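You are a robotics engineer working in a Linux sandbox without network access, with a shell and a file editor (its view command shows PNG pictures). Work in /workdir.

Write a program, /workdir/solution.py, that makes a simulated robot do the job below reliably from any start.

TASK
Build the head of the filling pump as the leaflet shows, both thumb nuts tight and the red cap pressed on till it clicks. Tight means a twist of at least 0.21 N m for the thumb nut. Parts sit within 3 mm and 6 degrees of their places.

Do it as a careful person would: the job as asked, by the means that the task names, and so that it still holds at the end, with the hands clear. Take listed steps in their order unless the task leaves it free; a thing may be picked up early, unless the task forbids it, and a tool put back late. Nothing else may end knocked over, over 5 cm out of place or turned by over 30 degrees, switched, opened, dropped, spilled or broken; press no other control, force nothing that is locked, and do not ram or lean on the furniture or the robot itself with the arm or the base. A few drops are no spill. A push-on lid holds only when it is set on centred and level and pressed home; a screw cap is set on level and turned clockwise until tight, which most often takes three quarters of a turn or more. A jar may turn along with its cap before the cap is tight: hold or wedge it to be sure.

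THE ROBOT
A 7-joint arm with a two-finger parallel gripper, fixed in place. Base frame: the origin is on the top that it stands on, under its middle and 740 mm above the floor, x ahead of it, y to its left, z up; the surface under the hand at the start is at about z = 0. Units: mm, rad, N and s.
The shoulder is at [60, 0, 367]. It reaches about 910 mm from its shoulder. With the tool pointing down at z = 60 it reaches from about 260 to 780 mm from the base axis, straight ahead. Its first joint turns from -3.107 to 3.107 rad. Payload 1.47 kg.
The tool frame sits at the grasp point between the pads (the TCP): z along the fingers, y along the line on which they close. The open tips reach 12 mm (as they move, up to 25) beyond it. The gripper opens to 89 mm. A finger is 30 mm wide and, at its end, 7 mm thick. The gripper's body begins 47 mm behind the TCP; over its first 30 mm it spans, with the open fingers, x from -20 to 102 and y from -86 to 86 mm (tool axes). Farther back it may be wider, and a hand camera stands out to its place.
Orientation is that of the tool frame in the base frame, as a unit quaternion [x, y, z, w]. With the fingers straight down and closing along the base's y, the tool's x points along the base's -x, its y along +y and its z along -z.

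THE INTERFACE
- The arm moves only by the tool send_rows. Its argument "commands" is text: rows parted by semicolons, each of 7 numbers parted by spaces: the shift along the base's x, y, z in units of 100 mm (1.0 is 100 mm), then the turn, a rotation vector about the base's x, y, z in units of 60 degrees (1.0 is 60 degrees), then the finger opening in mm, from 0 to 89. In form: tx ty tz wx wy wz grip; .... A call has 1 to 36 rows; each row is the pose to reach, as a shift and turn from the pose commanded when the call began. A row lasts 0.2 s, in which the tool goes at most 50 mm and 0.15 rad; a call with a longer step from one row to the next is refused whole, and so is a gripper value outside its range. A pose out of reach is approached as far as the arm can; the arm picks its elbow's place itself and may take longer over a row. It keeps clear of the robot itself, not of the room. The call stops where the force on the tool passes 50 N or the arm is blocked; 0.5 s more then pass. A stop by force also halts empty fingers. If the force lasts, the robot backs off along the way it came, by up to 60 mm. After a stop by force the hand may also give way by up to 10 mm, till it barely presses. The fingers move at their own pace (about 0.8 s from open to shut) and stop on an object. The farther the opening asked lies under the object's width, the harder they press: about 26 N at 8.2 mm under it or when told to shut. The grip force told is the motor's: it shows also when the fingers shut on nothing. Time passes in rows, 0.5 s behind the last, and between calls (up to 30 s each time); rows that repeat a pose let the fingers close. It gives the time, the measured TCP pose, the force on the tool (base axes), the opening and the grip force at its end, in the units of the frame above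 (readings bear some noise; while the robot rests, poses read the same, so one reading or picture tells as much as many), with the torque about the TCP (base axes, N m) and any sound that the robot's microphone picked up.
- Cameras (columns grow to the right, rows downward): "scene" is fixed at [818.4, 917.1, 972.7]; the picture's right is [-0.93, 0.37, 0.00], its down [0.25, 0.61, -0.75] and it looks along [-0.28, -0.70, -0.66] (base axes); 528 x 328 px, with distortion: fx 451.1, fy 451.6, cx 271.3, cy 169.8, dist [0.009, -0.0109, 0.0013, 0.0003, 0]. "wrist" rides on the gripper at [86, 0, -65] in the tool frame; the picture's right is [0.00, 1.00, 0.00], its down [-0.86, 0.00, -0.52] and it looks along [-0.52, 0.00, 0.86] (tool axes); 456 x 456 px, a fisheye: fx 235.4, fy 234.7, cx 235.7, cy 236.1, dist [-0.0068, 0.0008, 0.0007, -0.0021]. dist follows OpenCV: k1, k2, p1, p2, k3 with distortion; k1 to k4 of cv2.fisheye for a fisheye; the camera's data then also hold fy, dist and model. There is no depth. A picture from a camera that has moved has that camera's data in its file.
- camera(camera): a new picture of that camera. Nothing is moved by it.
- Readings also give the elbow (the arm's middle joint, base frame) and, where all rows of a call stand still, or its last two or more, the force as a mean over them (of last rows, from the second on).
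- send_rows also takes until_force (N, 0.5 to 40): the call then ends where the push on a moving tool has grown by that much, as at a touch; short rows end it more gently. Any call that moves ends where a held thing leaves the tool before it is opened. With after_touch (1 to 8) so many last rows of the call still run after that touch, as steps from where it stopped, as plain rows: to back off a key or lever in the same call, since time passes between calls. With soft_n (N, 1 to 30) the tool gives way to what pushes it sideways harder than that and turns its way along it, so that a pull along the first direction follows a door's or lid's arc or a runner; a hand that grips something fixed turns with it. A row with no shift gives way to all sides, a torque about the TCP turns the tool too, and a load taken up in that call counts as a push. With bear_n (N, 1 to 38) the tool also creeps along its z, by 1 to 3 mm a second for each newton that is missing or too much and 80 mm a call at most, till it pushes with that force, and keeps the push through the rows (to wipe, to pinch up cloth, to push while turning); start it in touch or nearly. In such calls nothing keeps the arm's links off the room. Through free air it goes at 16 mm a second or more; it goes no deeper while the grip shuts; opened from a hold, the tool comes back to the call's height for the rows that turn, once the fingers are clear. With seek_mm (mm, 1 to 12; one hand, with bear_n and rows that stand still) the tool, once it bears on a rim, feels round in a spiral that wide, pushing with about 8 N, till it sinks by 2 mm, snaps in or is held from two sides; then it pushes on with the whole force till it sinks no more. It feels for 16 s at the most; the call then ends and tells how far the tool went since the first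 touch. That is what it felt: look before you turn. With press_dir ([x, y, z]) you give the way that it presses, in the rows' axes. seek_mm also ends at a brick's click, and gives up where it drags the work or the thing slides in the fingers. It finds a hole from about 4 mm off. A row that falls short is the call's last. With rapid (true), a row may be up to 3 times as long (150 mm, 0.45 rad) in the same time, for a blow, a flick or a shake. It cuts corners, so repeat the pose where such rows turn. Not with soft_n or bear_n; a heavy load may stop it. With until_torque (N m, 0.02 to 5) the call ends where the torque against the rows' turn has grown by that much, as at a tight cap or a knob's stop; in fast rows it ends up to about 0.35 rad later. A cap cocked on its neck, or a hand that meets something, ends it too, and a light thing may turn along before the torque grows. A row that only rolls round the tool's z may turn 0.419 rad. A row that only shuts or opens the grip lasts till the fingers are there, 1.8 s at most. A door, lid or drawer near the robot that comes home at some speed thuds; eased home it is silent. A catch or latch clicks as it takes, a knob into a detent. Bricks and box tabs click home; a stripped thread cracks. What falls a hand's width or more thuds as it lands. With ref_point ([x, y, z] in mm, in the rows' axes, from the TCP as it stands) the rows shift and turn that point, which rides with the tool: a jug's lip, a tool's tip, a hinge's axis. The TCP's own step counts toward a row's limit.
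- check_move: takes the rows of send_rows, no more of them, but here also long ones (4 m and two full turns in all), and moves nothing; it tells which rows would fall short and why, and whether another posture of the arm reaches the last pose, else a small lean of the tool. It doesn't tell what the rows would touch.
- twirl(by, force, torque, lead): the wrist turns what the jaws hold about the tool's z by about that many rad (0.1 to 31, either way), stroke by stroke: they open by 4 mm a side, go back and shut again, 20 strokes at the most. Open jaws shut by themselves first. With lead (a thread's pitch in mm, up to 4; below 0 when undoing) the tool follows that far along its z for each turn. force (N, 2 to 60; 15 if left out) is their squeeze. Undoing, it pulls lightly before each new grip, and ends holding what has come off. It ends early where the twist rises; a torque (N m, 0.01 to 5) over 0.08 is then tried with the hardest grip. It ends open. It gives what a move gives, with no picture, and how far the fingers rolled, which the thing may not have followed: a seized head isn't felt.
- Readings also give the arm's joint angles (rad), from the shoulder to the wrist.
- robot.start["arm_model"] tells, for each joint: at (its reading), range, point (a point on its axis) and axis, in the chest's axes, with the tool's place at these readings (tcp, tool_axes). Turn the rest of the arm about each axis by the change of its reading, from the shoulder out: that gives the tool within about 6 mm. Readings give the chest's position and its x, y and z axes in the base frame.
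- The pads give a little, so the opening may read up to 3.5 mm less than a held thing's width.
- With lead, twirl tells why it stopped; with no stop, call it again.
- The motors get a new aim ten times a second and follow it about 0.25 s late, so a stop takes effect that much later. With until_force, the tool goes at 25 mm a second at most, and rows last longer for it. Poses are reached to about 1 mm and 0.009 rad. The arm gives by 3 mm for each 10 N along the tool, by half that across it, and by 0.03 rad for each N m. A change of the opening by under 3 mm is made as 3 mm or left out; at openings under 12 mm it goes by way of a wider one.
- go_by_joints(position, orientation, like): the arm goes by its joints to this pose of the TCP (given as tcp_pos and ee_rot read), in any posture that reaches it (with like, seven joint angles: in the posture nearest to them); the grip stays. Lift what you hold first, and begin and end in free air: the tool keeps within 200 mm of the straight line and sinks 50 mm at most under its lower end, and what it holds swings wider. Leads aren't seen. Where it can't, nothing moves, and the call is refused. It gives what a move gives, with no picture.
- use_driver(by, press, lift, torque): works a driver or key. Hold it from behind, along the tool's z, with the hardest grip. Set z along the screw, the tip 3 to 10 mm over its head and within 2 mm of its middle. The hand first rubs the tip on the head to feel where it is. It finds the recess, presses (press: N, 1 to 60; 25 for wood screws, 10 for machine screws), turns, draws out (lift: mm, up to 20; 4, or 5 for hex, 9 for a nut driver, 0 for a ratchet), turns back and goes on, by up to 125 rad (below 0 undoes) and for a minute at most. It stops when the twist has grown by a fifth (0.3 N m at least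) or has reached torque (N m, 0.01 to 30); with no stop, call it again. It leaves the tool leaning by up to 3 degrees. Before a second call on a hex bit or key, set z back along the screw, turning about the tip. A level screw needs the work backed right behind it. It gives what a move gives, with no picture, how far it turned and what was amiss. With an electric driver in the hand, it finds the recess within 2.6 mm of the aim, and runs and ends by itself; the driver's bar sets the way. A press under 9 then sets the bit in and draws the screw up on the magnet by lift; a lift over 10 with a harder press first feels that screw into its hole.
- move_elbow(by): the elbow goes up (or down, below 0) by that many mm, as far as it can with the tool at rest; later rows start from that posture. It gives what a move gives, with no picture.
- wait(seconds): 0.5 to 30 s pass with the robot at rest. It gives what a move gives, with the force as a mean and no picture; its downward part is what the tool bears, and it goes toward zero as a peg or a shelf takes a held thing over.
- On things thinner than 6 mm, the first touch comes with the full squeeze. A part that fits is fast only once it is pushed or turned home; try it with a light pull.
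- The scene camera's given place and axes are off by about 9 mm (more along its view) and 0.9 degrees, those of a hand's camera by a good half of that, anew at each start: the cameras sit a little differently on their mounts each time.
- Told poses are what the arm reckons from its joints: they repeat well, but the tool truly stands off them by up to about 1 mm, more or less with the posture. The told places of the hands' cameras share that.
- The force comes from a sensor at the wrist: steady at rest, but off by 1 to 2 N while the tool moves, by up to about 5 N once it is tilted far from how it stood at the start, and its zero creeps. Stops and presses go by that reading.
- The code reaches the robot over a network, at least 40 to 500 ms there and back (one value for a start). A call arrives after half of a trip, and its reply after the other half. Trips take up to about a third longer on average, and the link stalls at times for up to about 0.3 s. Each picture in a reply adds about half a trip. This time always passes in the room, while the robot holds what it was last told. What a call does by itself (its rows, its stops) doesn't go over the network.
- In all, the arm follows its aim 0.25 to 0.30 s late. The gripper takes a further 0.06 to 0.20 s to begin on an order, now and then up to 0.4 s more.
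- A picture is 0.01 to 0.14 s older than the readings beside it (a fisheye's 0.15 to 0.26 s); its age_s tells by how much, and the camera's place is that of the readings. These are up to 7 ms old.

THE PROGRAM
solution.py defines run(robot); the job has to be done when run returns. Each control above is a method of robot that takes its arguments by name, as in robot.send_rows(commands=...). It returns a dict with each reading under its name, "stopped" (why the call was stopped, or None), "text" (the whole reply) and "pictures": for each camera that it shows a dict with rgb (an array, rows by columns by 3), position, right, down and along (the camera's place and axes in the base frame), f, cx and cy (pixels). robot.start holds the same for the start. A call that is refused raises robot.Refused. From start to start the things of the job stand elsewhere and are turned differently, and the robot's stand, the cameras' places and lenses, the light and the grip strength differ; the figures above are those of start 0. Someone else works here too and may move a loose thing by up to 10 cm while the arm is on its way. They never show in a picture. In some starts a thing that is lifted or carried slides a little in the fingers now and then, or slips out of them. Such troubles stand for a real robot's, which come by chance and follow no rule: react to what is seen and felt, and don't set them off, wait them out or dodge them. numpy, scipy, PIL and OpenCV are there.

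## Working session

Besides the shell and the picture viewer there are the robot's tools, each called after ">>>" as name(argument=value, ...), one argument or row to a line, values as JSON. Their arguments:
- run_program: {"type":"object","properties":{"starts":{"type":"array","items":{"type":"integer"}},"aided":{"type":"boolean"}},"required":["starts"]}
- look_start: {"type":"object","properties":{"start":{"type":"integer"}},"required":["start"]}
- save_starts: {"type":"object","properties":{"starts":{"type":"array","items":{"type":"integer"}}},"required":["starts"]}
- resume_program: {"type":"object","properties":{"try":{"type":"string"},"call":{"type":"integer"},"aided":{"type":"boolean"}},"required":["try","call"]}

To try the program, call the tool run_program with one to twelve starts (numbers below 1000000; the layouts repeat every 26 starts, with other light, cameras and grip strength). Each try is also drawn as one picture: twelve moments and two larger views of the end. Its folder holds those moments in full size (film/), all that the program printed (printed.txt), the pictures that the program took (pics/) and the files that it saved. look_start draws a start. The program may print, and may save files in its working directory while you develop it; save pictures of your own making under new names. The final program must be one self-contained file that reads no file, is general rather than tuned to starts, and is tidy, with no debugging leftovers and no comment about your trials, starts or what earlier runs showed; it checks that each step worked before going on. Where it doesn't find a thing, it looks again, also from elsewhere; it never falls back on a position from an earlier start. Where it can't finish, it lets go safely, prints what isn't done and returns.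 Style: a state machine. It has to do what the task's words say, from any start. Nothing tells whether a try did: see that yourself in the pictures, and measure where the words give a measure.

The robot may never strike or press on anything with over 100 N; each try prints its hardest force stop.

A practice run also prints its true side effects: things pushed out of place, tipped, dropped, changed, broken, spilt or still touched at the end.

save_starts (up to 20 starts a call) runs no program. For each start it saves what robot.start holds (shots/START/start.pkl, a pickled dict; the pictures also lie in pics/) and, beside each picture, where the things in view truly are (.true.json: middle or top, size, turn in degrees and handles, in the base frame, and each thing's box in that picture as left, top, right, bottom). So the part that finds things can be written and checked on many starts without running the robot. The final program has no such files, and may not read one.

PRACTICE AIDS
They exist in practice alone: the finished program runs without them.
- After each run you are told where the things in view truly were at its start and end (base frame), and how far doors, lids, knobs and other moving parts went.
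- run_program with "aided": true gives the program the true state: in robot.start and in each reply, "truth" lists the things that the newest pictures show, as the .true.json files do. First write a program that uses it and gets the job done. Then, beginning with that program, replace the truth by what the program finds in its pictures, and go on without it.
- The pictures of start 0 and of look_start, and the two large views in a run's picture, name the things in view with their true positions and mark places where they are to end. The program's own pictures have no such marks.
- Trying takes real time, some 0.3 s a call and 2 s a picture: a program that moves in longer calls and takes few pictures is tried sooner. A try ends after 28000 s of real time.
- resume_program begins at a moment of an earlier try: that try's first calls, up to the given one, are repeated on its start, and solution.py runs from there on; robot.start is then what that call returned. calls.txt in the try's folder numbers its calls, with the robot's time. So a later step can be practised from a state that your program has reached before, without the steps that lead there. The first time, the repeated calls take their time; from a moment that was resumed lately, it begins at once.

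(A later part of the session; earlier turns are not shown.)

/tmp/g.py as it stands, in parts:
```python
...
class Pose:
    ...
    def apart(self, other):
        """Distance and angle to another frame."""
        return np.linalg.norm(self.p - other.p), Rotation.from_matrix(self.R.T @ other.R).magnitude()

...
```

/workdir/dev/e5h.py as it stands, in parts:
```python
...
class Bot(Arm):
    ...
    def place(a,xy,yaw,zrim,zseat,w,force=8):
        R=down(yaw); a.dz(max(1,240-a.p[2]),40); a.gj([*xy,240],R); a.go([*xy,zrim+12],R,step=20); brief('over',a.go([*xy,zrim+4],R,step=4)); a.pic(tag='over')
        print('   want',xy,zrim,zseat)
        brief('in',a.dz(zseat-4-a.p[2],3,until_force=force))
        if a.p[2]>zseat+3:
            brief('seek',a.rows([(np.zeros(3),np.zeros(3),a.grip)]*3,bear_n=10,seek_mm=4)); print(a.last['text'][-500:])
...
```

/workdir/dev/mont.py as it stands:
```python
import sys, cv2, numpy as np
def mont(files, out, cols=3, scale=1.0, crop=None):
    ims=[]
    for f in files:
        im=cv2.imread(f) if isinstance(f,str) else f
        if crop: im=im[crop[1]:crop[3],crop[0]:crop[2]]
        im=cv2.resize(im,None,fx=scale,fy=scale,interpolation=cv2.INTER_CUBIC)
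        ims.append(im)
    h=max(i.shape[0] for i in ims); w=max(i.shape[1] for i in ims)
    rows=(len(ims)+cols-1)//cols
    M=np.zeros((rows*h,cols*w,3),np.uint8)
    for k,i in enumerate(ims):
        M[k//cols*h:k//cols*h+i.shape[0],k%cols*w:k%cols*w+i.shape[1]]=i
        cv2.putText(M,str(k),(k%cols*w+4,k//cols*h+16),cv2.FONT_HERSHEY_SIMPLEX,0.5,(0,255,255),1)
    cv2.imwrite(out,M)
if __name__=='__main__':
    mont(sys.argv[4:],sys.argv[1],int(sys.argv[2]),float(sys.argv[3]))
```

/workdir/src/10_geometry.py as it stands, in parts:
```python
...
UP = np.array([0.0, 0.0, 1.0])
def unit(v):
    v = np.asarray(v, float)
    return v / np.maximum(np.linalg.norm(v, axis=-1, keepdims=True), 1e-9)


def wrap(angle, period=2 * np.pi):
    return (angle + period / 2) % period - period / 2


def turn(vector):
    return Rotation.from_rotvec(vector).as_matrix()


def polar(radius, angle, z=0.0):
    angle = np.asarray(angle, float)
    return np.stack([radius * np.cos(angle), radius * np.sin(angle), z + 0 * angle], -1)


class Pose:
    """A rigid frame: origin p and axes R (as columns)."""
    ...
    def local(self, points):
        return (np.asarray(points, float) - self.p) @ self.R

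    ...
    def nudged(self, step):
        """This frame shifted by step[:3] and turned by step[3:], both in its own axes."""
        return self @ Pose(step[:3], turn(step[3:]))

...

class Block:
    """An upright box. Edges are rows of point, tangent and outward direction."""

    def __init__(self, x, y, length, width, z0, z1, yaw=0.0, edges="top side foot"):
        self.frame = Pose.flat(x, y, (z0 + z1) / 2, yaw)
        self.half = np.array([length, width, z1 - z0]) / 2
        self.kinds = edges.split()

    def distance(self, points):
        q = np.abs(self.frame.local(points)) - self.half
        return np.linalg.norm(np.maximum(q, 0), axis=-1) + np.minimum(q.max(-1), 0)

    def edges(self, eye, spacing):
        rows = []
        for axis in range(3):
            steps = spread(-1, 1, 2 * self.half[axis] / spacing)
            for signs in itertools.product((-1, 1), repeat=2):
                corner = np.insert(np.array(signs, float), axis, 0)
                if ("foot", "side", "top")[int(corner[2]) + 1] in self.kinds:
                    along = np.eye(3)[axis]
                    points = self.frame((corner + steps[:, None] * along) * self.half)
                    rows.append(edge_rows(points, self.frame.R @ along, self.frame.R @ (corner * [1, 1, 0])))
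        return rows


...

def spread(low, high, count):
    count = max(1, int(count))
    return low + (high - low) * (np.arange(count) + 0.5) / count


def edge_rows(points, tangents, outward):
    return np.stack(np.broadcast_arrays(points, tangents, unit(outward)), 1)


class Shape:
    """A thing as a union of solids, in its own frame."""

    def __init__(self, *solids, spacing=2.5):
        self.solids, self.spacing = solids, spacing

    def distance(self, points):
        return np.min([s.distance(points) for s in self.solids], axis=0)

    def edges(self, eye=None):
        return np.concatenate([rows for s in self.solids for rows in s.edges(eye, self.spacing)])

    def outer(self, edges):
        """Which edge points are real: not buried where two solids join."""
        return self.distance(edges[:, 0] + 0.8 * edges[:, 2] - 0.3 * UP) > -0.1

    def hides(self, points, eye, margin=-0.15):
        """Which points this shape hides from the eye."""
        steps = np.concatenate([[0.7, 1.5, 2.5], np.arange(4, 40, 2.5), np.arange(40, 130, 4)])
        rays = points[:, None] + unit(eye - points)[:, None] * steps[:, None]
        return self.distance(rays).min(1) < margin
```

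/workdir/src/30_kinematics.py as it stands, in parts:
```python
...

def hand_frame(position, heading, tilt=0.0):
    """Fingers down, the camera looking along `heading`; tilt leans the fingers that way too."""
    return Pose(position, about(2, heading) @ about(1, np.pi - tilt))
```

```bash
cd /workdir; mkdir -p old; cp -r src old/src1; python - <<'E'
s=open('src/10_geometry.py').read()
a=s.index('class Block:')
s=s[:a]+'''def spread(low, high, count):
    count = max(1, int(count))
    return low + (high - low) * (np.arange(count) + 0.5) / count


def edge_rows(points, tangents, beside):
    """Edges are rows of a point, its tangent and a small step off the solid's flank."""
    return np.stack(np.broadcast_arrays(points, tangents, beside), 1)


class Block:
    """A box between limits on the axes of a frame; `edges` names those that pictures show."""

    def __init__(self, xs, ys, zs, frame=Pose(), edges="top side foot"):
        low, high = np.sort([xs, ys, zs]).T
        self.frame = frame @ Pose((low + high) / 2)
        self.half = (high - low) / 2
        self.shown = edges.split()

    def distance(self, points):
        q = np.abs(self.frame.local(points)) - self.half
        return np.linalg.norm(np.maximum(q, 0), axis=-1) + np.minimum(q.max(-1), 0)

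    def hides(self, points, eye):
        start, ways = self.frame.local(eye), (points - eye) @ self.frame.R + 1e-9
        a, b = (-self.half - start) / ways, (self.half - start) / ways
        enter, leave = np.minimum(a, b).max(-1), np.maximum(a, b).min(-1)
        return np.maximum(enter, 0) < np.minimum(leave, 1) - 0.003

    def edges(self, eye, spacing):
        rows = []
        for axis in range(3):
            steps = spread(-1, 1, 2 * self.half[axis] / spacing)
            for signs in itertools.product((-1, 1), repeat=2):
                corner = np.insert(np.array(signs, float), axis, 0)
                if eye is None or ("foot", "side", "top")[int(corner[2]) + 1] in self.shown:
                    along = np.eye(3)[axis]
                    points = self.frame((corner + steps[:, None] * along) * self.half)
                    rows.append(edge_rows(points, self.frame.R @ along, self.frame.R @ (corner * [0.8, 0.8, -0.3])))
        return rows


class Round:
    """An upright cylinder, with a bore if given, or a sector of one around the +y direction."""

    def __init__(self, x, y, radius, zs, bore=0.0, span=np.pi, edges="top side foot"):
        self.centre = np.array([x, y, 0.0])
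        self.radius, self.zs, self.bore, self.span = radius, zs, bore, span
        self.shown = edges.split()

    def distance(self, points):
        q = points - self.centre
        r = np.hypot(q[..., 0], q[..., 1])
        across = np.maximum(r - self.radius, self.bore - r) if self.bore else r - self.radius
        if self.span < np.pi:
            across = np.maximum(across, (np.abs(np.arctan2(q[..., 0], q[..., 1])) - self.span) * r)
        along = np.maximum(q[..., 2] - self.zs[1], self.zs[0] - q[..., 2])
        return np.hypot(np.maximum(across, 0), np.maximum(along, 0)) + np.minimum(np.maximum(across, along), 0)

    def hides(self, points, eye):
        steps = np.concatenate([[0.7, 1.5, 2.5], np.arange(4, 40, 2.5), np.arange(40, 130, 4)])
        return self.distance(points[..., None, :] + unit(eye - points)[..., None, :] * steps[:, None]).min(-1) < -0.15

    def edges(self, eye, spacing):
        rows = []
        for end, z, inward in (("foot", self.zs[0], 0.3), ("top", self.zs[1], -0.3)):
            for radius, outward in ((self.radius, 0.8), (self.bore, -0.8)):
                if radius and (eye is None or end in self.shown):
                    a = np.pi / 2 + spread(-self.span, self.span, max(12, 2 * self.span * radius / spacing))
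                    rows.append(edge_rows(self.centre + polar(radius, a, z), polar(1, a + np.pi / 2),
                                          polar(outward, a, inward)))
        flanks = np.pi / 2 + spread(-self.span, self.span, 6) if eye is None else self.horizon(eye)
        heights = spread(*self.zs, np.ptp(self.zs) / spacing)[:, None] * UP
        return rows + [edge_rows(self.centre + polar(self.radius, a) + heights, UP, polar(0.8, a)) for a in flanks]

    def horizon(self, eye):
        """The angles at which the flank turns away from the eye."""
        dx, dy, _ = eye - self.centre
        half = np.arccos(min(1, self.radius / max(np.hypot(dx, dy), 1e-6)))
        if "side" not in self.shown or half < 0.5:
            return []
        return [a for a in np.arctan2(dy, dx) + np.array([-half, half]) if abs(wrap(a - np.pi / 2)) <= self.span]


class Shape:
    """A union of solids, in its own frame."""

    def __init__(self, *solids, spacing=2.5):
        self.solids, self.spacing = solids, spacing
        self.wire = np.concatenate([rows[:, 0] for solid in solids for rows in solid.edges(None, 5.0)])
        self.middle = (self.wire.min(0) + self.wire.max(0)) / 2
        self.radius = np.linalg.norm(self.wire - self.middle, axis=1).max()

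    def distance(self, points):
        return np.min([solid.distance(points) for solid in self.solids], axis=0)

    def hides(self, points, eye):
        return np.any([solid.hides(points, eye) for solid in self.solids], axis=0)

    def edges(self, eye):
        """The edges that show from the eye: not hidden, and not buried where two solids join."""
        edges = np.concatenate([rows for solid in self.solids for rows in solid.edges(eye, self.spacing)])
        edges = edges[self.distance(edges[:, 0] + edges[:, 2]) > -0.1]
        return edges[~self.hides(edges[:, 0], eye)]


class Body:
    """A shape at a place."""

    def __init__(self, shape, pose=Pose()):
        self.shape, self.pose = shape, pose

    @property
    def middle(self):
        return self.pose(self.shape.middle)

    def distance(self, points):
        return self.shape.distance(self.pose.local(points))

    def hides(self, points, eye):
        return self.shape.hides(self.pose.local(points), self.pose.local(eye))

    def clearance(self, other, enough=25.0):
        """The free distance to another body, counted up to `enough`."""
        for a, b in ((self, other), (other, self)):
            if b.distance(a.middle) < a.shape.radius + enough:
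                points = a.pose(a.shape.wire)
                points = points[np.linalg.norm(points - b.middle, axis=1) < b.shape.radius + enough]
                enough = min(enough, b.distance(points).min(initial=enough))
        return enough
'''
open('src/10_geometry.py','w').write(s)
E
cat > src/15_shapes.py <<'E'
# ---------------------------------------------------------------- what things look like

SOCKETS = np.radians([-90, 30, 150])
SOCKET_RADIUS = 26.0
STUDS = (-66.0, 66.0)
FRAME_Y = -64.0
DECK = 70.0
SIDES = (-1, 1)

CASE = Block((-98.7, 98.7), (-83.6, 83.6), (0, DECK), edges="top")
HOUSING = Shape(
    CASE,
    Block((-121, 121), (-13, 13), (0, 7), edges=""),
    Round(0, 0, 37, (DECK, 76), edges="top"),
    *[Round(*polar(SOCKET_RADIUS, a)[:2], 8.5, (76, 86), bore=5.3, edges="top side") for a in SOCKETS],
    Round(0, 0, 5, (76, 149), edges="side"),
    *[Round(x, 0, 3.6, (DECK, 150.5), edges="top side") for x in STUDS],
    *[Block((-38.3, 38.3), (FRAME_Y + 9.5 * s, FRAME_Y + 12.5 * s), (DECK, 78.5), edges="top") for s in SIDES],
    *[Block((35.3 * s, 38.3 * s), (FRAME_Y - 12.5, FRAME_Y + 12.5), (DECK, 78.5), edges="top") for s in SIDES],
    spacing=4.0)
LEAFLET = Shape(Block((-210, 210), (0, 297), (-2, 0), Pose((0, -96.5, 0), turn([1.1, 0, 0])), edges="top"),
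                spacing=10.0)
STAND = Shape(Block((-135, 140), (-130, 215), (75, 100)), Round(0, 40, 120, (0, 75)),
              Round(60, 0, 70, (100, 430)), Round(-95, 175, 40, (100, 900)))

PIN_HOLES = (-40.0, 0.0, 40.0)
PIN_FOOT = 4.0
PIN_BLOCK = Shape(Block((-60, 60), (-18, 18), (0, 16)), spacing=4.0)
PIN = Shape(Round(0, 0, 5, (0, 44)))
ROLLER = Shape(Round(0, 0, 13, (0, 22), bore=5.2))
STAR = Shape(Round(0, 0, 12, (0, 18), bore=5.2),
             *[Round(*polar(SOCKET_RADIUS, a)[:2], 9.6, (0, 8), bore=5.2) for a in SOCKETS],
             *[Block((9, 19), (-6, 6), (0, 8), Pose.flat(0, 0, 0, a), edges="top foot") for a in SOCKETS])
TRACK = Shape(Round(0, 0, 57, (0, 58), bore=43, span=np.pi / 2),
              *[Round(x, 0, 12, (0, 58), bore=4.6) for x in STUDS], spacing=4.0)
GUIDE = Shape(Block((-35, 35), (-9, 9), (0, 22)), Block((-18.2, 18.2), (-9, 9), (22, 42), edges="top side"),
              *[Block((26 * s, 35 * s), (-9, 9), (22, 42), edges="top side") for s in SIDES])
LUGS = Shape(*[Block((-6, 6), (27 * s, 55 * s), (6, 20)) for s in SIDES])
COVER = Shape(Block((-84, 84), (-60, 60), (0, 6), edges="top"), *LUGS.solids, spacing=4.0)
NUT = Shape(Round(0, 0, 14.5, (0, 16), bore=3.6))
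CAP = Shape(Round(0, 0, 11, (0, 16.5), edges="top side foot"), Round(0, 0, 8.5, (16.5, 20), edges="top"))


def fingertip(gap):
    """How far the fingertips reach beyond the TCP at an opening."""
    return np.sqrt(55 ** 2 - ((gap - 18) / 2) ** 2) - 30.0


@functools.cache
def fingers_at(gap):
    pad, tip = gap / 2, fingertip(gap)
    steps = ((15.5, 7, tip - 10, tip), (16, 14, tip - 42, tip - 10), (15, 28, tip - 54, tip - 42),
             (15, 41, tip - 66, tip - 54), (15, min(52, 88 - pad), -95, tip - 66))
    return Shape(*[Block((-x, x), (pad * s, (pad + thick) * s), zs) for x, thick, *zs in steps for s in SIDES])


PALM = Shape(Block((-26, 26), (-52, 52), (-80, -47)), Block((-38, 38), (-52, 52), (-165, -80)),
             Block((-58, -34), (-18, 18), (-125, -88)), Block((-45, 45), (-45, 45), (-250, -165)))
CAMERA = Shape(Block((74, 114), (-17, 17), (-107, -66)), Block((37, 100), (-12, 12), (-140, -95)))
E
cat > src/00_head.py <<'E'
import functools
import itertools

import cv2
import numpy as np
from scipy import ndimage
from scipy.spatial.transform import Rotation

E
cat > src/20_view.py <<'E'
# ---------------------------------------------------------------- pictures

def edge_field(image, usable, floor):
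    """Edges as complex numbers: the angle is twice the gradient's, the length nears 1 on a clear edge."""
    gradient = cv2.Sobel(image, cv2.CV_32F, 1, 0, scale=0.125) + 1j * cv2.Sobel(image, cv2.CV_32F, 0, 1, scale=0.125)
    tensor = (gradient * gradient).mean(-1)
    grain = np.median(np.abs(tensor[usable])) if usable.any() else 0.0
    return (tensor / (np.abs(tensor) + floor ** 2 + 8 * grain)).astype(np.complex64)


class View:
    """One picture of the hand's camera. Its frame is the told one, corrected by the camera's true mounting."""

    def __init__(self, picture, tool, gap, mount):
        self.rgb = picture["rgb"].astype(np.float32)
        self.focal = np.array([picture["f"], picture.get("fy", picture["f"])])
        self.middle = np.array([picture["cx"], picture["cy"]])
        self.size = np.array(self.rgb.shape[1::-1])
        self.dist = picture["dist"]
        axes = np.stack([picture["right"], picture["down"], picture["along"]], 1)
        self.told = Pose(picture["position"], Rotation.from_matrix(axes).as_matrix())
        self.tool, self.mount = tool, mount
        self.hand = [Body(fingers_at(round(gap)), tool), Body(PALM, tool)]
        self.smooth = cv2.GaussianBlur(np.sqrt(self.rgb + 4) * 22, (0, 0), 0.6)
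        open_part = np.zeros(self.rgb.shape[:2], bool)
        open_part[self.size[1] // 7:self.size[1] * 4 // 7, self.size[0] // 7:self.size[0] * 6 // 7] = True
        field = edge_field(self.smooth, open_part, 2.0)
        self.edges = np.dstack([field.real, field.imag])
        self.ground = np.median(self.rgb[open_part], axis=0)

    @property
    def pose(self):
        return self.told.nudged(self.mount)

    def pixels(self, points, pose=None):
        x, y, z = np.moveaxis((pose or self.pose).local(points), -1, 0)
        r = np.maximum(np.hypot(x, y), 1e-9)
        angle = np.minimum(np.arctan2(r, z), 1.5)
        scale = angle * np.polyval([*self.dist[3::-1], 1], angle * angle) / r
        return np.stack([x * scale, y * scale], -1) * self.focal + self.middle

    def sees(self, points, bodies=()):
        pixels, eye = self.pixels(points), self.pose.p
        seen = ((pixels > 3) & (pixels < self.size - 4)).all(-1)
        seen &= np.linalg.norm(pixels - self.middle, axis=-1) < 0.52 * self.size[0]
        for body in [*self.hand, *bodies]:
            seen &= ~body.hides(points, eye)
        return seen

    @staticmethod
    def sample(image, pixels):
        flat = pixels.astype(np.float32).reshape(-1, 2)
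        padded = np.pad(flat, ((0, 512 - len(flat) % 512), (0, 0))).reshape(-1, 512, 2)
        values = cv2.remap(image, padded, None, cv2.INTER_LINEAR)
        return values.reshape(-1, image.shape[2])[:len(flat)].reshape(*pixels.shape[:-1], image.shape[2])

    def find_edges(self, pixels, normals, reach):
        """Along each normal: the offset of the likeliest edge, and its strength."""
        offsets = np.arange(-reach - 1, reach + 1.01, 0.5)
        profile = self.sample(self.smooth, pixels[:, None] + normals[:, None] * offsets[:, None])
        slope = np.sqrt(((profile[:, 2:] - profile[:, :-2]) ** 2).mean(-1))
        inner = slope[:, 1:-1]
        peak = (inner >= slope[:, :-2]) & (inner > slope[:, 2:])
        weight = np.exp(-0.5 * (offsets[2:-2] / (0.6 * reach)) ** 2)
        best = np.argmax(peak * np.sqrt(inner) * weight, 1)
        rows = np.arange(len(best))
        a, b, c = (slope[rows, best + i] for i in range(3))
        shift = 0.25 * (a - c) / np.minimum(a - 2 * b + c, -1e-6)
        return offsets[best + 2] + np.clip(shift, -0.25, 0.25), b * peak[rows, best]

    def outline(self, body, others=()):
        """The body's edges, in its own frame, that this picture should show."""
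        edges = body.shape.edges(body.pose.local(self.pose.p))
        return edges[self.sees(body.pose(edges[:, 0]), others)]

    def trace(self, edges, pose, camera=None):
        """Where edges fall in the picture, and their normals there."""
        pixels = self.pixels(pose(edges[:, 0]), camera)
        along = unit(self.pixels(pose(edges[:, 0] + 0.1 * edges[:, 1]), camera) - pixels)
        return pixels, along[:, ::-1] * [-1, 1]

    def agreement(self, body, others=()):
        """For each edge point that should show: from -1 to 1, how well the picture has that edge."""
        pixels, normals = self.trace(self.outline(body, others), body.pose)
        x, y = normals.T
        return (self.sample(self.edges, pixels) * np.stack([x * x - y * y, 2 * x * y], 1)).sum(1)


def settle(shape, views, frames, play, others, reaches):
    """Fits figures, each free by about its `play`, so that the shape's edges fall on those in the views.

    frames(figures, view) gives the shape's frame and the camera's.
    """
    figures, ones = np.zeros(len(play)), np.eye(len(play))
    outlines = [view.outline(Body(shape, frames(figures, view)[0]), others) for view in views]
    for reach in reaches:
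        slopes, offsets, trust = [], [], []
        for view, edges in zip(views, outlines):
            pixels, normals = view.trace(edges, *frames(figures * play, view))
            offset, strength = view.find_edges(pixels, normals, reach)
            moved = [frames((figures + 0.01 * one) * play, view) for one in ones]
            slopes.append(np.stack([100 * ((view.pixels(pose(edges[:, 0]), camera) - pixels) * normals).sum(1)
                                    for pose, camera in moved], 1))
            offsets.append(offset)
            trust.append(np.clip(strength / 15, 0, 1) ** 2)
        slopes, offsets, trust = map(np.concatenate, (slopes, offsets, trust))
        step = np.zeros(len(play))
        for scale in (reach, reach / 2, reach / 4, reach / 5):
            weights = trust / (1 + ((offsets - slopes @ step) / scale) ** 2)
            step = np.linalg.solve((slopes.T * weights) @ slopes + ones, (slopes.T * weights) @ offsets - figures)
        figures += step
    return figures * play


class Chart:
    """Views laid flat onto level planes over a square of the table, and merged."""

    COARSE = 4

    def __init__(self, views, centre, reach, cell, bodies):
        self.views, self.cell, self.bodies = views, cell, bodies
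        self.count = int(2 * reach / cell / self.COARSE + 1)
        self.corner = np.asarray(centre[:2]) - (self.count * self.COARSE - 1) * cell / 2
        self.layer = functools.cache(self.lay)

    def lay(self, z):
        """At this height: the edge field, the colour against the table's, and where any view sees."""
        steps = (np.arange(self.count) * self.COARSE + (self.COARSE - 1) / 2) * self.cell
        points = np.dstack([*np.meshgrid(self.corner[0] + steps, self.corner[1] + steps), np.full((self.count,) * 2, z)])
        size = (self.count * self.COARSE,) * 2
        edges, colour, total = 0, 0, 1e-6
        for view in self.views:
            ray = view.pose.p - points
            sharpness = view.sees(points, self.bodies) * 300 ** 3 * np.abs(ray[..., 2]) / (ray * ray).sum(-1) ** 2
            weight = cv2.resize(sharpness.astype(np.float32), size)
            pixels = cv2.resize(view.pixels(points).astype(np.float32), size)
            flat = cv2.GaussianBlur(cv2.remap(view.smooth, pixels, None, cv2.INTER_LINEAR), (0, 0), 0.6)
            edges = edges + weight * edge_field(flat, weight > 0, 2.0)
            colour = colour + weight[..., None] * cv2.remap(view.rgb, pixels, None, cv2.INTER_LINEAR) / view.ground
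            total = total + weight
        return ndimage.gaussian_filter(edges / total, 0.6), colour / total[..., None], total > 1e-3

    def matches(self, shape, rest, period, wanted, count):
        """The best places for the shape, resting so, among the cells that are wanted: (score, frame) pairs."""
        edges = shape.edges(rest.local(1e4 * UP))
        edges = edges[shape.distance(edges[:, 0] - edges[:, 2] + 6 * rest.R[2]) > 0]
        points, tangents = rest(edges[:, 0]), edges[:, 1] @ rest.R.T
        chosen = np.flatnonzero(np.abs(tangents[:, 2]) < 0.8)
        chosen = chosen[spread(0, len(chosen), min(len(chosen), 120)).astype(int)]
        heights, layers = np.unique(4 * np.round(points[chosen, 2] / 4), return_inverse=True)
        places = (points[chosen, 0] + 1j * points[chosen, 1]) / self.cell
        facing = -np.exp(-2j * np.arctan2(tangents[chosen, 1], tangents[chosen, 0]))
        border = int(np.abs(places).max() + 2)
        fields = np.pad([self.layer(z)[0] for z in heights], ((0, 0), (border, border), (border, border)))
        rows, columns = np.nonzero(wanted)
        cells = (rows + border) * fields.shape[2] + columns + border
        best, yaws = np.zeros(wanted.shape), np.zeros(wanted.shape)
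        for yaw in spread(0, period, period * np.abs(places).max() / 1.5):
            turned = np.round(places * np.exp(1j * yaw))
            offsets = ((layers * fields.shape[1] + turned.imag) * fields.shape[2] + turned.real).astype(int)
            phases = (facing * np.exp(-2j * yaw) / len(facing)).astype(np.complex64)
            score = (fields.ravel()[cells[:, None] + offsets] @ phases).real
            better = score > best[rows, columns]
            best[rows[better], columns[better]], yaws[rows[better], columns[better]] = score[better], yaw
        rows, columns = np.nonzero((best == ndimage.maximum_filter(best, int(16 / self.cell))) & (best > 0.05))
        ranked = sorted(zip(best[rows, columns], rows, columns), reverse=True)[:count]
        return [(score, Pose.flat(*self.corner + self.cell * np.array([column, row]), 0, yaws[row, column]) @ rest)
                for score, row, column in ranked]
E
cat > dev/lib.py <<'E'
import sys,pickle,glob,time; sys.path.insert(0,'dev')
exec(compile(''.join(open(f).read()+'\n\n' for f in sorted(glob.glob('src/*.py'))),'solution','exec'))
from mont import mont
np.set_printoptions(precision=2,suppress=True,linewidth=160)
def load(run,mount=None):
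    L=pickle.load(open(run+'/log.pkl','rb')); mount=np.zeros(6) if mount is None else mount; out=[]
    for c in L:
        if c.get('model')!='fisheye': continue
        v=View(c,Pose(c['tcp'],Rotation.from_quat(c['quat']).as_matrix()),c['gap'],mount); v.truth=c.get('truth'); v.note=c.get('note'); out.append(v)
    return out
def truth(views):
    T={}
    for v in views:
        for t in v.truth or []: T[(t['name'],tuple(t['centre']))]=t
    return list(T.values())
def overlay(v,bodies,zoom=3,pad=14,others=(),crop=True,r=1):
    uv=np.concatenate([v.pixels(b.pose(v.outline(b,others)[:,0])) for b in bodies])
    if not len(uv): uv=np.concatenate([v.pixels(b.pose(b.shape.wire)) for b in bodies])
    lo=np.clip(uv.min(0)-pad,0,440).astype(int); hi=np.clip(uv.max(0)+pad,lo+8,456).astype(int)
    if not crop: lo=np.array([0,0]); hi=np.array([456,456])
    im=cv2.resize(v.rgb[lo[1]:hi[1],lo[0]:hi[0],::-1].astype(np.uint8),None,fx=zoom,fy=zoom,interpolation=cv2.INTER_CUBIC)
    for p in (uv-lo+0.5)*zoom-0.5: cv2.circle(im,(int(round(p[0])),int(round(p[1]))),r,(0,255,255),-1)
    return im
E
cat > dev/t8.py <<'E'
exec(open('dev/lib.py').read())
res={}
for s in range(26,38):
    V=load(f'runs/011_start{s}'); mount=V[0].mount; t0=time.time()
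    ch=Chart(V[1:],(400,0),420,4.0,[])
    e,c,seen=ch.layer(76.0)
    busy=ndimage.uniform_filter(np.abs(e),15)>0.2
    m=ch.matches(HOUSING,Pose(),2*np.pi,busy&seen,4)
    t1=time.time()
    H=m[0][1]
    def fr(f,v): return H.nudged(np.array([f[0],f[1],0,0,0,f[2]])), v.told.nudged(f[3:])
    f=settle(HOUSING,V,fr,np.array([10,10,.1,4,4,4,.01,.01,.01]),[],(6,5,4,3,2,2,1.5))
    H=fr(f,V[0])[0]; mount[:]=f[3:]
    ag=[v.agreement(Body(HOUSING,H)) for v in V]
    lf=[t for t in truth(V) if t['name']=='leaflet'][0]
    print(s,[round(x[0],2) for x in m],'%.1fs %.1fs'%(t1-t0,time.time()-t1),busy.mean().round(2),H.p[:2],np.degrees(H.yaw).round(1),'mount',mount[:3],mount[3:]*1000,[f'{a.mean():.2f}' for a in ag if len(a)>100],'leaf',H.local(lf['centre'])[:2],np.degrees(wrap(np.radians(lf['yaw'])-H.yaw)).round())
    res[s]=(H.p,H.yaw,mount.copy())
pickle.dump(res,open('dev/h.pkl','wb'))
E
python dev/t8.py
```

```text
26 [np.float64(0.53), np.float64(0.27), np.float64(0.22), np.float64(0.21)] 2.6s 0.2s 0.45 [424.14  -0.99] -134.7 mount [ 2.24 -5.43  2.04] [-1.62  3.06  0.03] ['0.20', '0.77', '0.77', '0.74', '0.67', '0.61'] leaf [-104.52  297.41] -0.0
27 [np.float64(0.46), np.float64(0.28), np.float64(0.21), np.float64(0.2)] 2.3s 0.2s 0.48 [ 392.45 -108.34] -135.0 mount [-3.67 -2.85 11.43] [-6.64  0.79 -5.39] ['0.66', '0.60', '0.69', '0.73', '0.70', '0.57'] leaf [ -5.68 287.94] -2.0
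28 [np.float64(0.41), np.float64(0.24), np.float64(0.23), np.float64(0.18)] 2.7s 0.3s 0.49 [359.23 -75.99] -135.2 mount [1.17 0.74 0.  ] [ 0.56 -5.2  10.27] ['0.36', '0.60', '0.74', '0.55'] leaf [ 55.7  265.94] -1.0
29 [np.float64(0.36), np.float64(0.21), np.float64(0.2), np.float64(0.17)] 2.0s 0.2s 0.43 [355.3  349.81] -90.0 mount [ 1.33 -3.35 -3.85] [-0.28 -3.07  5.74] ['0.71', '0.62', '0.67', '0.64'] leaf [-40.38 277.67] -7.0
30 [np.float64(0.5), np.float64(0.27), np.float64(0.19), np.float64(0.19)] 1.6s 0.3s 0.44 [461.97  31.37] -135.0 mount [-1.2   0.88  1.34] [-1.46 12.63 -1.38] ['0.68', '0.58', '0.66', '0.72', '0.73'] leaf [-83.8 278.2] -1.0
31 [np.float64(0.51), np.float64(0.27), np.float64(0.2), np.float64(0.2)] 1.9s 0.3s 0.45 [427.64 -74.21] -134.9 mount [-2.33 -1.86  4.21] [-7.09 -1.09 -7.06] ['0.65', '0.62', '0.65', '0.75', '0.55'] leaf [-121.03  262.58] 10.0
32 [np.float64(0.38), np.float64(0.25), np.float64(0.19), np.float64(0.18)] 1.8s 0.2s 0.44 [308.14  98.62] -90.4 mount [-2.11  7.9   2.56] [25.62 -4.99  3.36] ['0.14', '0.67', '0.60', '0.50', '0.62'] leaf [ 34.79 263.11] -2.0
33 [np.float64(0.41), np.float64(0.21), np.float64(0.19), np.float64(0.19)] 2.0s 0.3s 0.48 [355.64 149.45] -90.1 mount [-4.16 -4.24 -6.18] [-5.52  9.77  2.91] ['0.74', '0.73', '0.77', '0.73', '0.61'] leaf [ -6.86 298.35] 2.0
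34 [np.float64(0.46), np.float64(0.26), np.float64(0.19), np.float64(0.18)] 2.1s 0.3s 0.47 [427.08 -74.79] -135.0 mount [-2.82 -0.61  1.28] [-5.58 -6.05 -4.51] ['0.72', '0.53', '0.75', '0.68', '0.62'] leaf [-13.22 289.3 ] -3.0
35 [np.float64(0.34), np.float64(0.23), np.float64(0.21), np.float64(0.17)] 2.2s 0.3s 0.51 [357.14 -40.82] -88.1 mount [-8.54  2.41 -5.44] [ -9.31   7.01 -42.96] ['0.01', '0.70', '0.70', '0.40', '0.06'] leaf [ 35.03 288.83] -2.0
36 [np.float64(0.44), np.float64(0.24), np.float64(0.2), np.float64(0.19)] 1.9s 0.3s 0.44 [429.28 -79.34] -135.8 mount [7.52 5.87 6.71] [ 4.08 -7.2   3.07] ['0.16', '0.60', '0.70', '0.71'] leaf [ 39.84 284.4 ] 2.0
37 [np.float64(0.51), np.float64(0.21), np.float64(0.18), np.float64(0.18)] 1.7s 0.3s 0.45 [498.67  -3.54] -135.0 mount [-0.05 -0.85  0.6 ] [-1.24  7.23 -9.13] ['0.69', '0.51', '0.74', '0.72', '0.62', '0.57'] leaf [ 29.66 279.17] -2.0
```

```bash
cd /workdir; cat > dev/t9.py <<'E'
exec(open('dev/lib.py').read())
R=pickle.load(open('dev/h.pkl','rb'))
ims=[]
for s,idx in ((26,(0,2,3)),(29,(1,2,3))):
    V=load(f'runs/011_start{s}',R[s][2])
    lf=[t for t in truth(V) if t['name']=='leaflet'][0]
    P=Pose.flat(*lf['centre'][:2],0,np.radians(lf['yaw']))
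    for i in idx: ims.append(overlay(V[i],[Body(LEAFLET,P)],1,crop=False))
mont(ims,'v/a.png',3,1)
import json
for s in range(26,38):
    V=load(f'runs/011_start{s}'); H=Pose.flat(*R[s][0][:2],0,R[s][1])
    print(s,' '.join('%s(%d,%d)'%(t['name'].split()[-1][:3],*H.local(t['centre'])[:2]) for t in truth(V) if t['name'] not in('roller pin',)))
E
python dev/t9.py
```

```text
26 rol(-49,156) rol(-196,-33) rol(-82,103) sta(-320,141) tra(517,61) gui(-332,-157) cov(271,-24) nut(233,146) nut(55,107) cap(340,267) lea(-104,297) blo(-201,62)
27 rol(-408,13) rol(-289,108) rol(-364,157) sta(-443,171) tra(285,-37) gui(-126,99) cov(259,80) nut(151,-165) nut(352,-180) cap(445,-4) blo(-204,-72) lea(-5,287)
28 rol(0,109) rol(-189,-38) rol(-324,58) sta(-347,142) tra(223,-32) gui(-443,12) cov(245,83) nut(94,99) cap(376,134) blo(-199,20) lea(55,265) nut(316,-194)
29 rol(-332,179) rol(50,116) rol(2,-109) sta(-336,-112) tra(42,-187) gui(-378,104) cov(296,194) nut(487,-149) nut(480,18) cap(296,-57) lea(-40,277) blo(-220,65)
30 rol(-298,-196) rol(42,128) rol(-131,-52) sta(-267,100) tra(497,109) gui(-38,-144) cov(183,12) nut(401,106) nut(146,140) cap(302,29) lea(-83,278) blo(-240,-59)
31 rol(30,-127) rol(-125,-130) rol(-159,-20) sta(-519,-50) tra(203,-109) gui(-383,14) cov(223,81) nut(403,-168) nut(276,270) cap(372,-38) blo(-176,56) lea(-121,262)
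32 rol(96,118) rol(-476,-178) rol(-118,-55) sta(-269,118) tra(268,-120) gui(-190,-192) cov(240,69) nut(358,215) nut(387,39) cap(439,163) lea(34,263) blo(-170,26)
33 rol(-128,122) rol(-317,166) rol(-22,128) sta(-212,127) tra(226,-28) gui(-503,-48) cov(338,194) nut(-33,-134) nut(84,108) cap(410,72) lea(-6,298) blo(-208,29)
34 rol(-119,61) rol(-399,-160) rol(-373,134) sta(-316,-224) tra(266,-118) gui(-277,94) cov(204,94) nut(401,81) nut(335,152) cap(361,5) lea(-13,289) blo(-268,-16)
35 rol(-194,-136) rol(85,160) rol(-173,-7) sta(-399,168) tra(218,-177) gui(-472,-155) cov(310,48) nut(0,-113) nut(312,-97) cap(342,183) lea(35,288) blo(-222,84)
36 rol(-252,-119) rol(-351,122) rol(-442,-84) sta(-166,76) tra(219,-90) gui(-154,-115) cov(247,48) nut(420,53) nut(405,-144) cap(333,199) blo(-265,4) lea(39,284)
37 rol(-231,91) rol(-428,-155) rol(-74,-164) sta(-301,-109) tra(145,-185) gui(-207,-5) cov(439,181) nut(137,11) nut(302,-37) cap(431,-79) lea(29,279) blo(-109,120)
```

View /workdir/v/a.png

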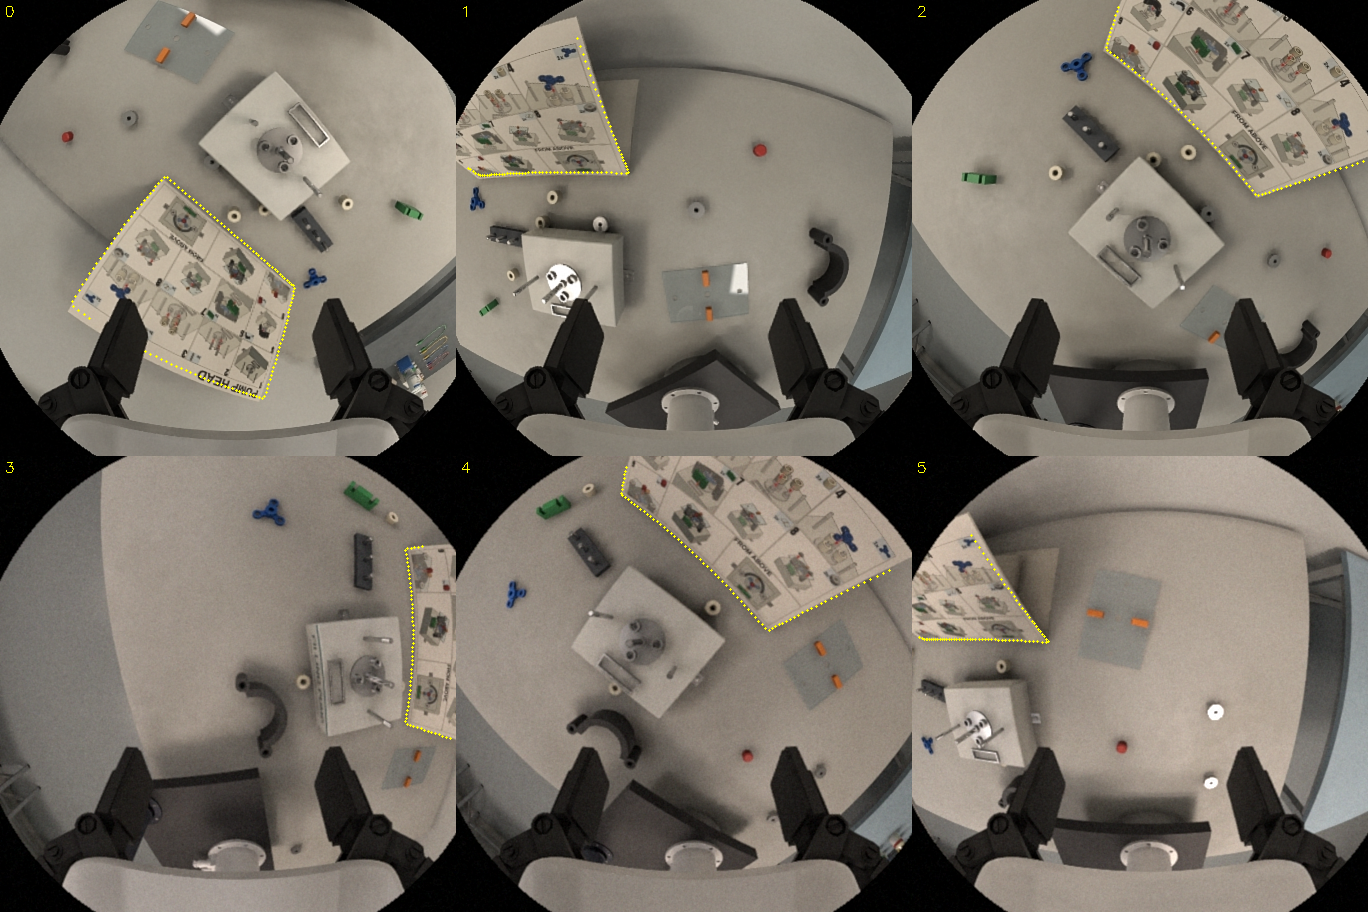

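```bash
cd /workdir; sed -i 's/Block((-210, 210), (0, 297), (-2, 0), Pose((0, -96.5, 0), turn(\[1.1, 0, 0\]))/Block((-210, 210), (0, 326), (-2, 0), Pose((0, -95.5, 1), turn([0.95, 0, 0]))/' src/15_shapes.py; sed -i 's/np.abs(tangents\[:, 2\]) < 0.8)/np.abs(tangents[:, 2]) < 0.9)/' src/20_view.py
sed -i 's/^from scipy import ndimage/from scipy import ndimage, optimize/' src/00_head.py
cat > src/25_finding.py <<'E'
# ---------------------------------------------------------------- finding things

def slid(pose, figures):
    """A frame shifted over the table and turned about the upright."""
    return Pose(pose.p + [figures[0], figures[1], 0], turn(UP * figures[2]) @ pose.R)


def fit_on_level(shape, pose, views, others, play=(4, 4, 0.1), reaches=(4, 3, 2, 1.5, 1.5)):
    return slid(pose, settle(shape, views, lambda figures, view: (slid(pose, figures), view.pose), play, others, reaches))


def support(body, views, others):
    """How well the views bear the body's edges out (-1 to 1), and how many edge points they show."""
    agreement = np.concatenate([view.agreement(body, others) for view in views])
    return agreement.sum() / (len(agreement) + 5), len(agreement)


def find_housing(views, centre, reach, cell):
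    chart = Chart(views, centre, reach, cell, [Body(STAND)])
    edges, _, seen = chart.layer(76.0)
    busy = ndimage.uniform_filter(np.abs(edges), int(60 / cell)) > 0.2
    found = chart.matches(HOUSING, Pose(), 2 * np.pi, busy & seen, 1)
    return Body(HOUSING, found[0][1]) if found and found[0][0] > 0.27 else None


def calibrate(housing, views):
    """The housing's frame and the camera's mounting that make the views agree."""
    play = np.array([10, 10, 0.1, 4, 4, 4, 0.008, 0.008, 0.008])
    singles = [(view, find_housing([view], housing.pose.p, 150, 2.0)) for view in views]
    singles = [(view, view.pixels(body.pose(HOUSING.wire[::20]))) for view, body in singles
               if body and body.pose.apart(housing.pose)[0] < 25 and body.pose.apart(housing.pose)[1] < 0.2]

    def frames(figures, view):
        return slid(housing.pose, figures), view.told.nudged(figures[3:])

    def misfit(figures):
        misses = [3 * figures / play]
        for view, pixels in singles:
            pose, camera = frames(figures, view)
            misses.append(0.2 * (view.pixels(pose(HOUSING.wire[::20]), camera) - pixels).ravel())
        return np.concatenate(misses)

    rough = optimize.least_squares(misfit, np.zeros(9), x_scale=play, loss="soft_l1").x
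    figures = rough + settle(HOUSING, views, lambda f, view: frames(rough + f, view), play, [], (4, 3, 3, 2, 2, 1.5))
    return slid(housing.pose, figures), figures[3:]


def find_leaflet(views, housing):
    chart = Chart(views, housing.pose((0, 200, 0)), 450, 4.0, [housing])
    behind = housing.pose.local(chart.points())
    wanted = (np.abs(behind[..., 0]) < 220) & (np.abs(behind[..., 1] - 290) < 90)
    found = chart.matches(LEAFLET, Pose.flat(0, 0, 0, housing.pose.yaw - 0.4), 0.8, wanted, 4)
    bodies = [Body(LEAFLET, fit_on_level(LEAFLET, pose, views, [housing])) for _, pose in found]
    return max(bodies, key=lambda body: support(body, views, [housing])[0], default=None)
E
python - <<'E'
s=open('src/20_view.py').read()
s=s.replace('''    def lay(self, z):
        """At this height: the edge field, the colour against the table's, and where any view sees."""
        steps = (np.arange(self.count) * self.COARSE + (self.COARSE - 1) / 2) * self.cell
        points = np.dstack([*np.meshgrid(self.corner[0] + steps, self.corner[1] + steps), np.full((self.count,) * 2, z)])
        size = (self.count * self.COARSE,) * 2
''','''    def points(self, z=0.0, every=1):
        steps = (np.arange(self.count * self.COARSE // every) * every + (every - 1) / 2) * self.cell
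        x, y = np.meshgrid(self.corner[0] + steps, self.corner[1] + steps)
        return np.dstack([x, y, np.full_like(x, z)])

    def lay(self, z):
        """At this height: the edge field, the colour against the table's, and where any view sees."""
        points, size = self.points(z, self.COARSE), (self.count * self.COARSE,) * 2
''')
open('src/20_view.py','w').write(s)
E
cat > dev/t8.py <<'E'
exec(open('dev/lib.py').read())
res={}
for s in range(26,38):
    V=load(f'runs/011_start{s}'); mount=V[0].mount; t0=time.time()
    H=find_housing(V[1:],(400,0),420,4.0)
    H.pose,mount[:]=calibrate(H,V); t1=time.time()
    ag=[v.agreement(H) for v in V]
    lf=[t for t in truth(V) if t['name']=='leaflet'][0]
    Lf=find_leaflet(V,H)
    print(s,'%.1fs %.1fs'%(t1-t0,time.time()-t1),H.pose.p[:2],np.degrees(H.pose.yaw).round(1),'mount',mount[:3],mount[3:]*1000,*[f'{a.mean():.2f}' for a in ag if len(a)>100],'leaf',Lf.pose.local(lf['centre'])[:2],np.degrees(wrap(np.radians(lf['yaw'])-Lf.pose.yaw)).round(1),'%.2f %d'%support(Lf,V,[H]))
    res[s]=(H.pose.p,H.pose.yaw,mount.copy(),Lf.pose.p,Lf.pose.yaw)
pickle.dump(res,open('dev/h.pkl','wb'))
E
python dev/t8.py
```

```text
26 14.4s 15.9s [427.02  -3.51] -135.1 mount [ 5.   -8.73 -0.48] [-3.36  1.97  6.36] 0.74 0.72 0.75 0.74 0.62 0.52 leaf [-1.83 -0.01] 0.4 0.59 432
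27 12.9s 12.9s [ 392.44 -108.35] -135.0 mount [-3.68 -2.87 11.43] [-6.69  0.79 -5.47] 0.66 0.60 0.69 0.73 0.70 0.57 leaf [ 3.15 -0.59] 0.6 0.60 392
28 13.7s 14.9s [357.5  -73.74] -135.0 mount [-1.21  3.12  2.52] [ 0.4  -4.5   4.96] 0.75 0.61 0.75 0.66 leaf [-0.51 -0.12] 0.2 0.61 376
29 14.0s 16.1s [355.31 349.81] -90.0 mount [ 1.29 -3.39 -3.86] [-0.42 -2.95  5.72] 0.71 0.62 0.67 0.64 leaf [-4.39 -1.78] 0.3 0.54 372
30 14.9s 11.7s [461.97  31.37] -135.0 mount [-1.15  0.99  1.33] [-1.18 12.51 -1.41] 0.68 0.58 0.66 0.72 0.73 leaf [-0.57  0.01] 0.8 0.60 407
31 8.8s 14.4s [427.65 -74.22] -134.9 mount [-2.41 -1.74  4.23] [-6.65 -0.92 -7.11] 0.65 0.62 0.66 0.75 0.55 leaf [ 2.84 -1.97] 0.3 0.66 382
32 12.8s 13.4s [305.38  99.33] -89.9 mount [-5.52  0.22 18.02] [-3.2  -0.93 -1.88] 0.64 0.68 0.72 0.64 0.75 0.59 leaf [-1.37 -0.66] -0.4 0.50 445
33 14.0s 13.4s [355.61 149.47] -90.1 mount [-4.06 -4.08 -6.25] [-5.15  9.46  2.83] 0.74 0.72 0.77 0.73 0.61 leaf [-5.28 -1.02] -0.1 0.63 467
34 9.6s 13.0s [427.06 -74.8 ] -135.0 mount [-2.84 -0.5   1.28] [-5.28 -5.98 -4.52] 0.72 0.53 0.75 0.68 0.62 leaf [-3.1  -0.74] -0.0 0.59 433
35 11.6s 17.5s [354.12 -50.19] -89.8 mount [ 5.35  5.99 -4.59] [ -3.77   0.71 -11.78] 0.67 0.53 0.66 0.70 0.80 leaf [0.65 0.55] 0.0 0.64 406
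36 15.0s 16.6s [429.63 -77.67] -135.5 mount [5.33 4.99 6.98] [ 1.74 -5.7  -1.29] 0.14 0.61 0.70 0.72 0.81 leaf [-3.15 -4.6 ] 1.0 0.62 337
37 14.2s 13.9s [498.66  -3.53] -135.0 mount [-0.02 -0.79  0.59] [-1.11  7.19 -9.11] 0.69 0.51 0.74 0.72 0.62 0.57 leaf [ 2.9  -0.32] 0.3 0.61 427
```

```bash
cd /workdir; python - <<'E'
s=open('src/10_geometry.py').read()
a=s.index('    def hides(self, points, eye):\n        steps'); b=s.index('    def edges(self, eye, spacing):\n        rows = []\n        for end')
s=s[:a]+'''    def hides(self, points, eye):
        start, ways = eye - self.centre, points - eye + 1e-9
        flat = (ways[..., :2] ** 2).sum(-1)
        nearest = -(ways[..., :2] @ start[:2]) / flat
        half = np.sqrt(np.maximum(nearest ** 2 + ((self.radius - 0.15) ** 2 - start[:2] @ start[:2]) / flat, 0))
        a, b = ((z - start[2]) / ways[..., 2] for z in self.zs)
        enter = np.maximum(np.maximum(nearest - half, np.minimum(a, b)), 0)
        leave = np.minimum(np.minimum(nearest + half, np.maximum(a, b)), 0.997)
        hidden = enter < leave
        if self.bore:
            steps = np.linspace(enter[hidden], leave[hidden], 14)[1:-1, :, None]
            hidden[hidden] = self.distance(eye + steps * ways[hidden]).min(0) < -0.15
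        return hidden

'''+s[b:]
s=s.replace('''        enter, leave = np.minimum(a, b).max(-1), np.maximum(a, b).min(-1)
        return np.maximum(enter, 0) < np.minimum(leave, 1) - 0.003''','''        enter = functools.reduce(np.maximum, np.minimum(a, b).T, 0).T
        leave = functools.reduce(np.minimum, np.maximum(a, b).T, 1).T
        return enter < leave - 0.003''')
s=s.replace('''        q = np.abs(self.frame.local(points)) - self.half
        return np.linalg.norm(np.maximum(q, 0), axis=-1) + np.minimum(q.max(-1), 0)''','''        x, y, z = np.moveaxis(np.abs(self.frame.local(points)) - self.half, -1, 0)
        outside = np.hypot(np.hypot(np.maximum(x, 0), np.maximum(y, 0)), np.maximum(z, 0))
        return outside + np.minimum(np.maximum(np.maximum(x, y), z), 0)''')
open('src/10_geometry.py','w').write(s)
E
cat >> dev/lib.py <<'E'
TSH={'roller pin':(PIN,0,4),'pump roller':(ROLLER,0,0),'rotor star':(STAR,6.5,0),'curved track':(TRACK,-22.5,0),'tube guide':(GUIDE,0,0),'pump cover':(COVER,0,0),'thumb nut':(NUT,0,0),'shaft cap':(CAP,0,0),'pin block':(PIN_BLOCK,0,0),'leaflet':(LEAFLET,0,0)}
def tbody(t):
    sh,dy,z=TSH[t['name']]
    return Body(sh,Pose.flat(*t['centre'][:2],t['foot_top_z'][0],np.radians(t['yaw']))@Pose((0,dy,0)))
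def scene(s):
    R=pickle.load(open('dev/h.pkl','rb'))[s]
    V=load(f'runs/011_start{s}',R[2].copy())
    return V,Body(HOUSING,Pose.flat(*R[0][:2],0,R[1])),Body(LEAFLET,Pose.flat(*R[3][:2],0,R[4]))
E
cat > dev/t10.py <<'E'
exec(open('dev/lib.py').read())
from collections import defaultdict
C=defaultdict(list); S=defaultdict(list); Er=defaultdict(list); crops=defaultdict(list)
for s in range(26,38):
    V,H,Lf=scene(s); big=[H,Lf,Body(STAND)]
    for t in truth(V):
        if t['name']=='leaflet': continue
        b=tbody(t); p0=b.pose
        b.pose=fit_on_level(b.shape,b.pose,V,big); Er[t['name']].append(np.linalg.norm(b.pose.p-p0.p))
        S[t['name']].append(support(b,V,big)[0])
        sh=LUGS if b.shape is COVER else b.shape
        e=sh.edges(1e4*UP); e=e[sh.distance(e[:,0]-e[:,2]+6*UP)>0]; pts=b.pose(e[:,0]-4*e[:,2]*[1,1,0])
        for v in V:
            ok=v.sees(pts,big)
            if ok.mean()>0.7 and np.linalg.norm(v.pose.p-b.pose.p)<560:
                c=np.median(v.sample(v.rgb,v.pixels(pts[ok])),0)/v.ground; l=np.log(c+0.02)
                C[t['name']].append([l.mean(),l[0]-l[1],l[2]-l[1]])
for k in C:
    print('%-13s'%k,len(C[k]),'L/RG/BG',*[np.percentile(np.array(C[k])[:,i],[0,10,50,90,100]) for i in range(3)],'\n      sup',np.percentile(S[k],[0,10,50,100]),'err',np.percentile(Er[k],[50,90,100]))
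E
time python dev/t10.py
```

```text
roller pin    105 L/RG/BG [-0.81 -0.26 -0.14  0.41  0.5 ] [-0.08 -0.04 -0.02  0.    0.02] [-0.03  0.    0.03  0.06  0.1 ] 
      sup [0.04 0.09 0.18 0.35] err [1.17 2.45 5.13]
pump roller   80 L/RG/BG [-0.26  0.01  0.23  0.32  0.4 ] [-0.01  0.01  0.02  0.03  0.05] [-0.09 -0.07 -0.05 -0.04  0.01] 
      sup [0.24 0.54 0.62 0.76] err [1.04 2.52 5.18]
rotor star    22 L/RG/BG [-0.89 -0.86 -0.72 -0.44 -0.03] [-0.49 -0.47 -0.44 -0.35 -0.11] [0.23 0.42 0.47 0.49 0.49] 
      sup [0.47 0.49 0.55 0.62] err [1.05 2.59 5.49]
curved track  29 L/RG/BG [-1.34 -1.05 -0.79 -0.59 -0.49] [-0.03 -0.02  0.    0.01  0.03] [0.01 0.01 0.03 0.04 0.04] 
      sup [0.7  0.72 0.75 0.79] err [1.08 2.02 2.34]
tube guide    23 L/RG/BG [-0.61 -0.6  -0.52 -0.24 -0.16] [-0.62 -0.6  -0.55 -0.45 -0.36] [-0.39 -0.39 -0.36 -0.29 -0.22] 
      sup [0.46 0.46 0.52 0.61] err [1.25 1.85 4.29]
pump cover    33 L/RG/BG [-0.43 -0.4  -0.28 -0.14 -0.1 ] [0.38 0.4  0.44 0.47 0.53] [-0.69 -0.59 -0.49 -0.34 -0.32] 
      sup [0.37 0.43 0.48 0.53] err [1.02 1.72 3.49]
thumb nut     60 L/RG/BG [-0.99 -0.38 -0.11  0.53  0.69] [-0.08 -0.06 -0.01  0.01  0.05] [-0.02  0.01  0.03  0.07  0.1 ] 
      sup [0.33 0.39 0.5  0.66] err [1.03 2.13 4.21]
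shaft cap     29 L/RG/BG [-0.7  -0.62 -0.51 -0.24 -0.2 ] [0.51 0.56 0.75 0.87 0.9 ] [-0.07 -0.06 -0.04 -0.01  0.  ] 
      sup [0.61 0.63 0.69 0.81] err [0.96 2.33 5.75]
pin block     33 L/RG/BG [-1.01 -0.89 -0.79 -0.71 -0.45] [-0.05 -0.05 -0.04 -0.02 -0.01] [0.03 0.04 0.07 0.07 0.08] 
      sup [0.63 0.67 0.73 0.79] err [1.13 2.1  5.5 ]
real	0m10.287s
user	0m10.198s
sys	0m0.204s
```

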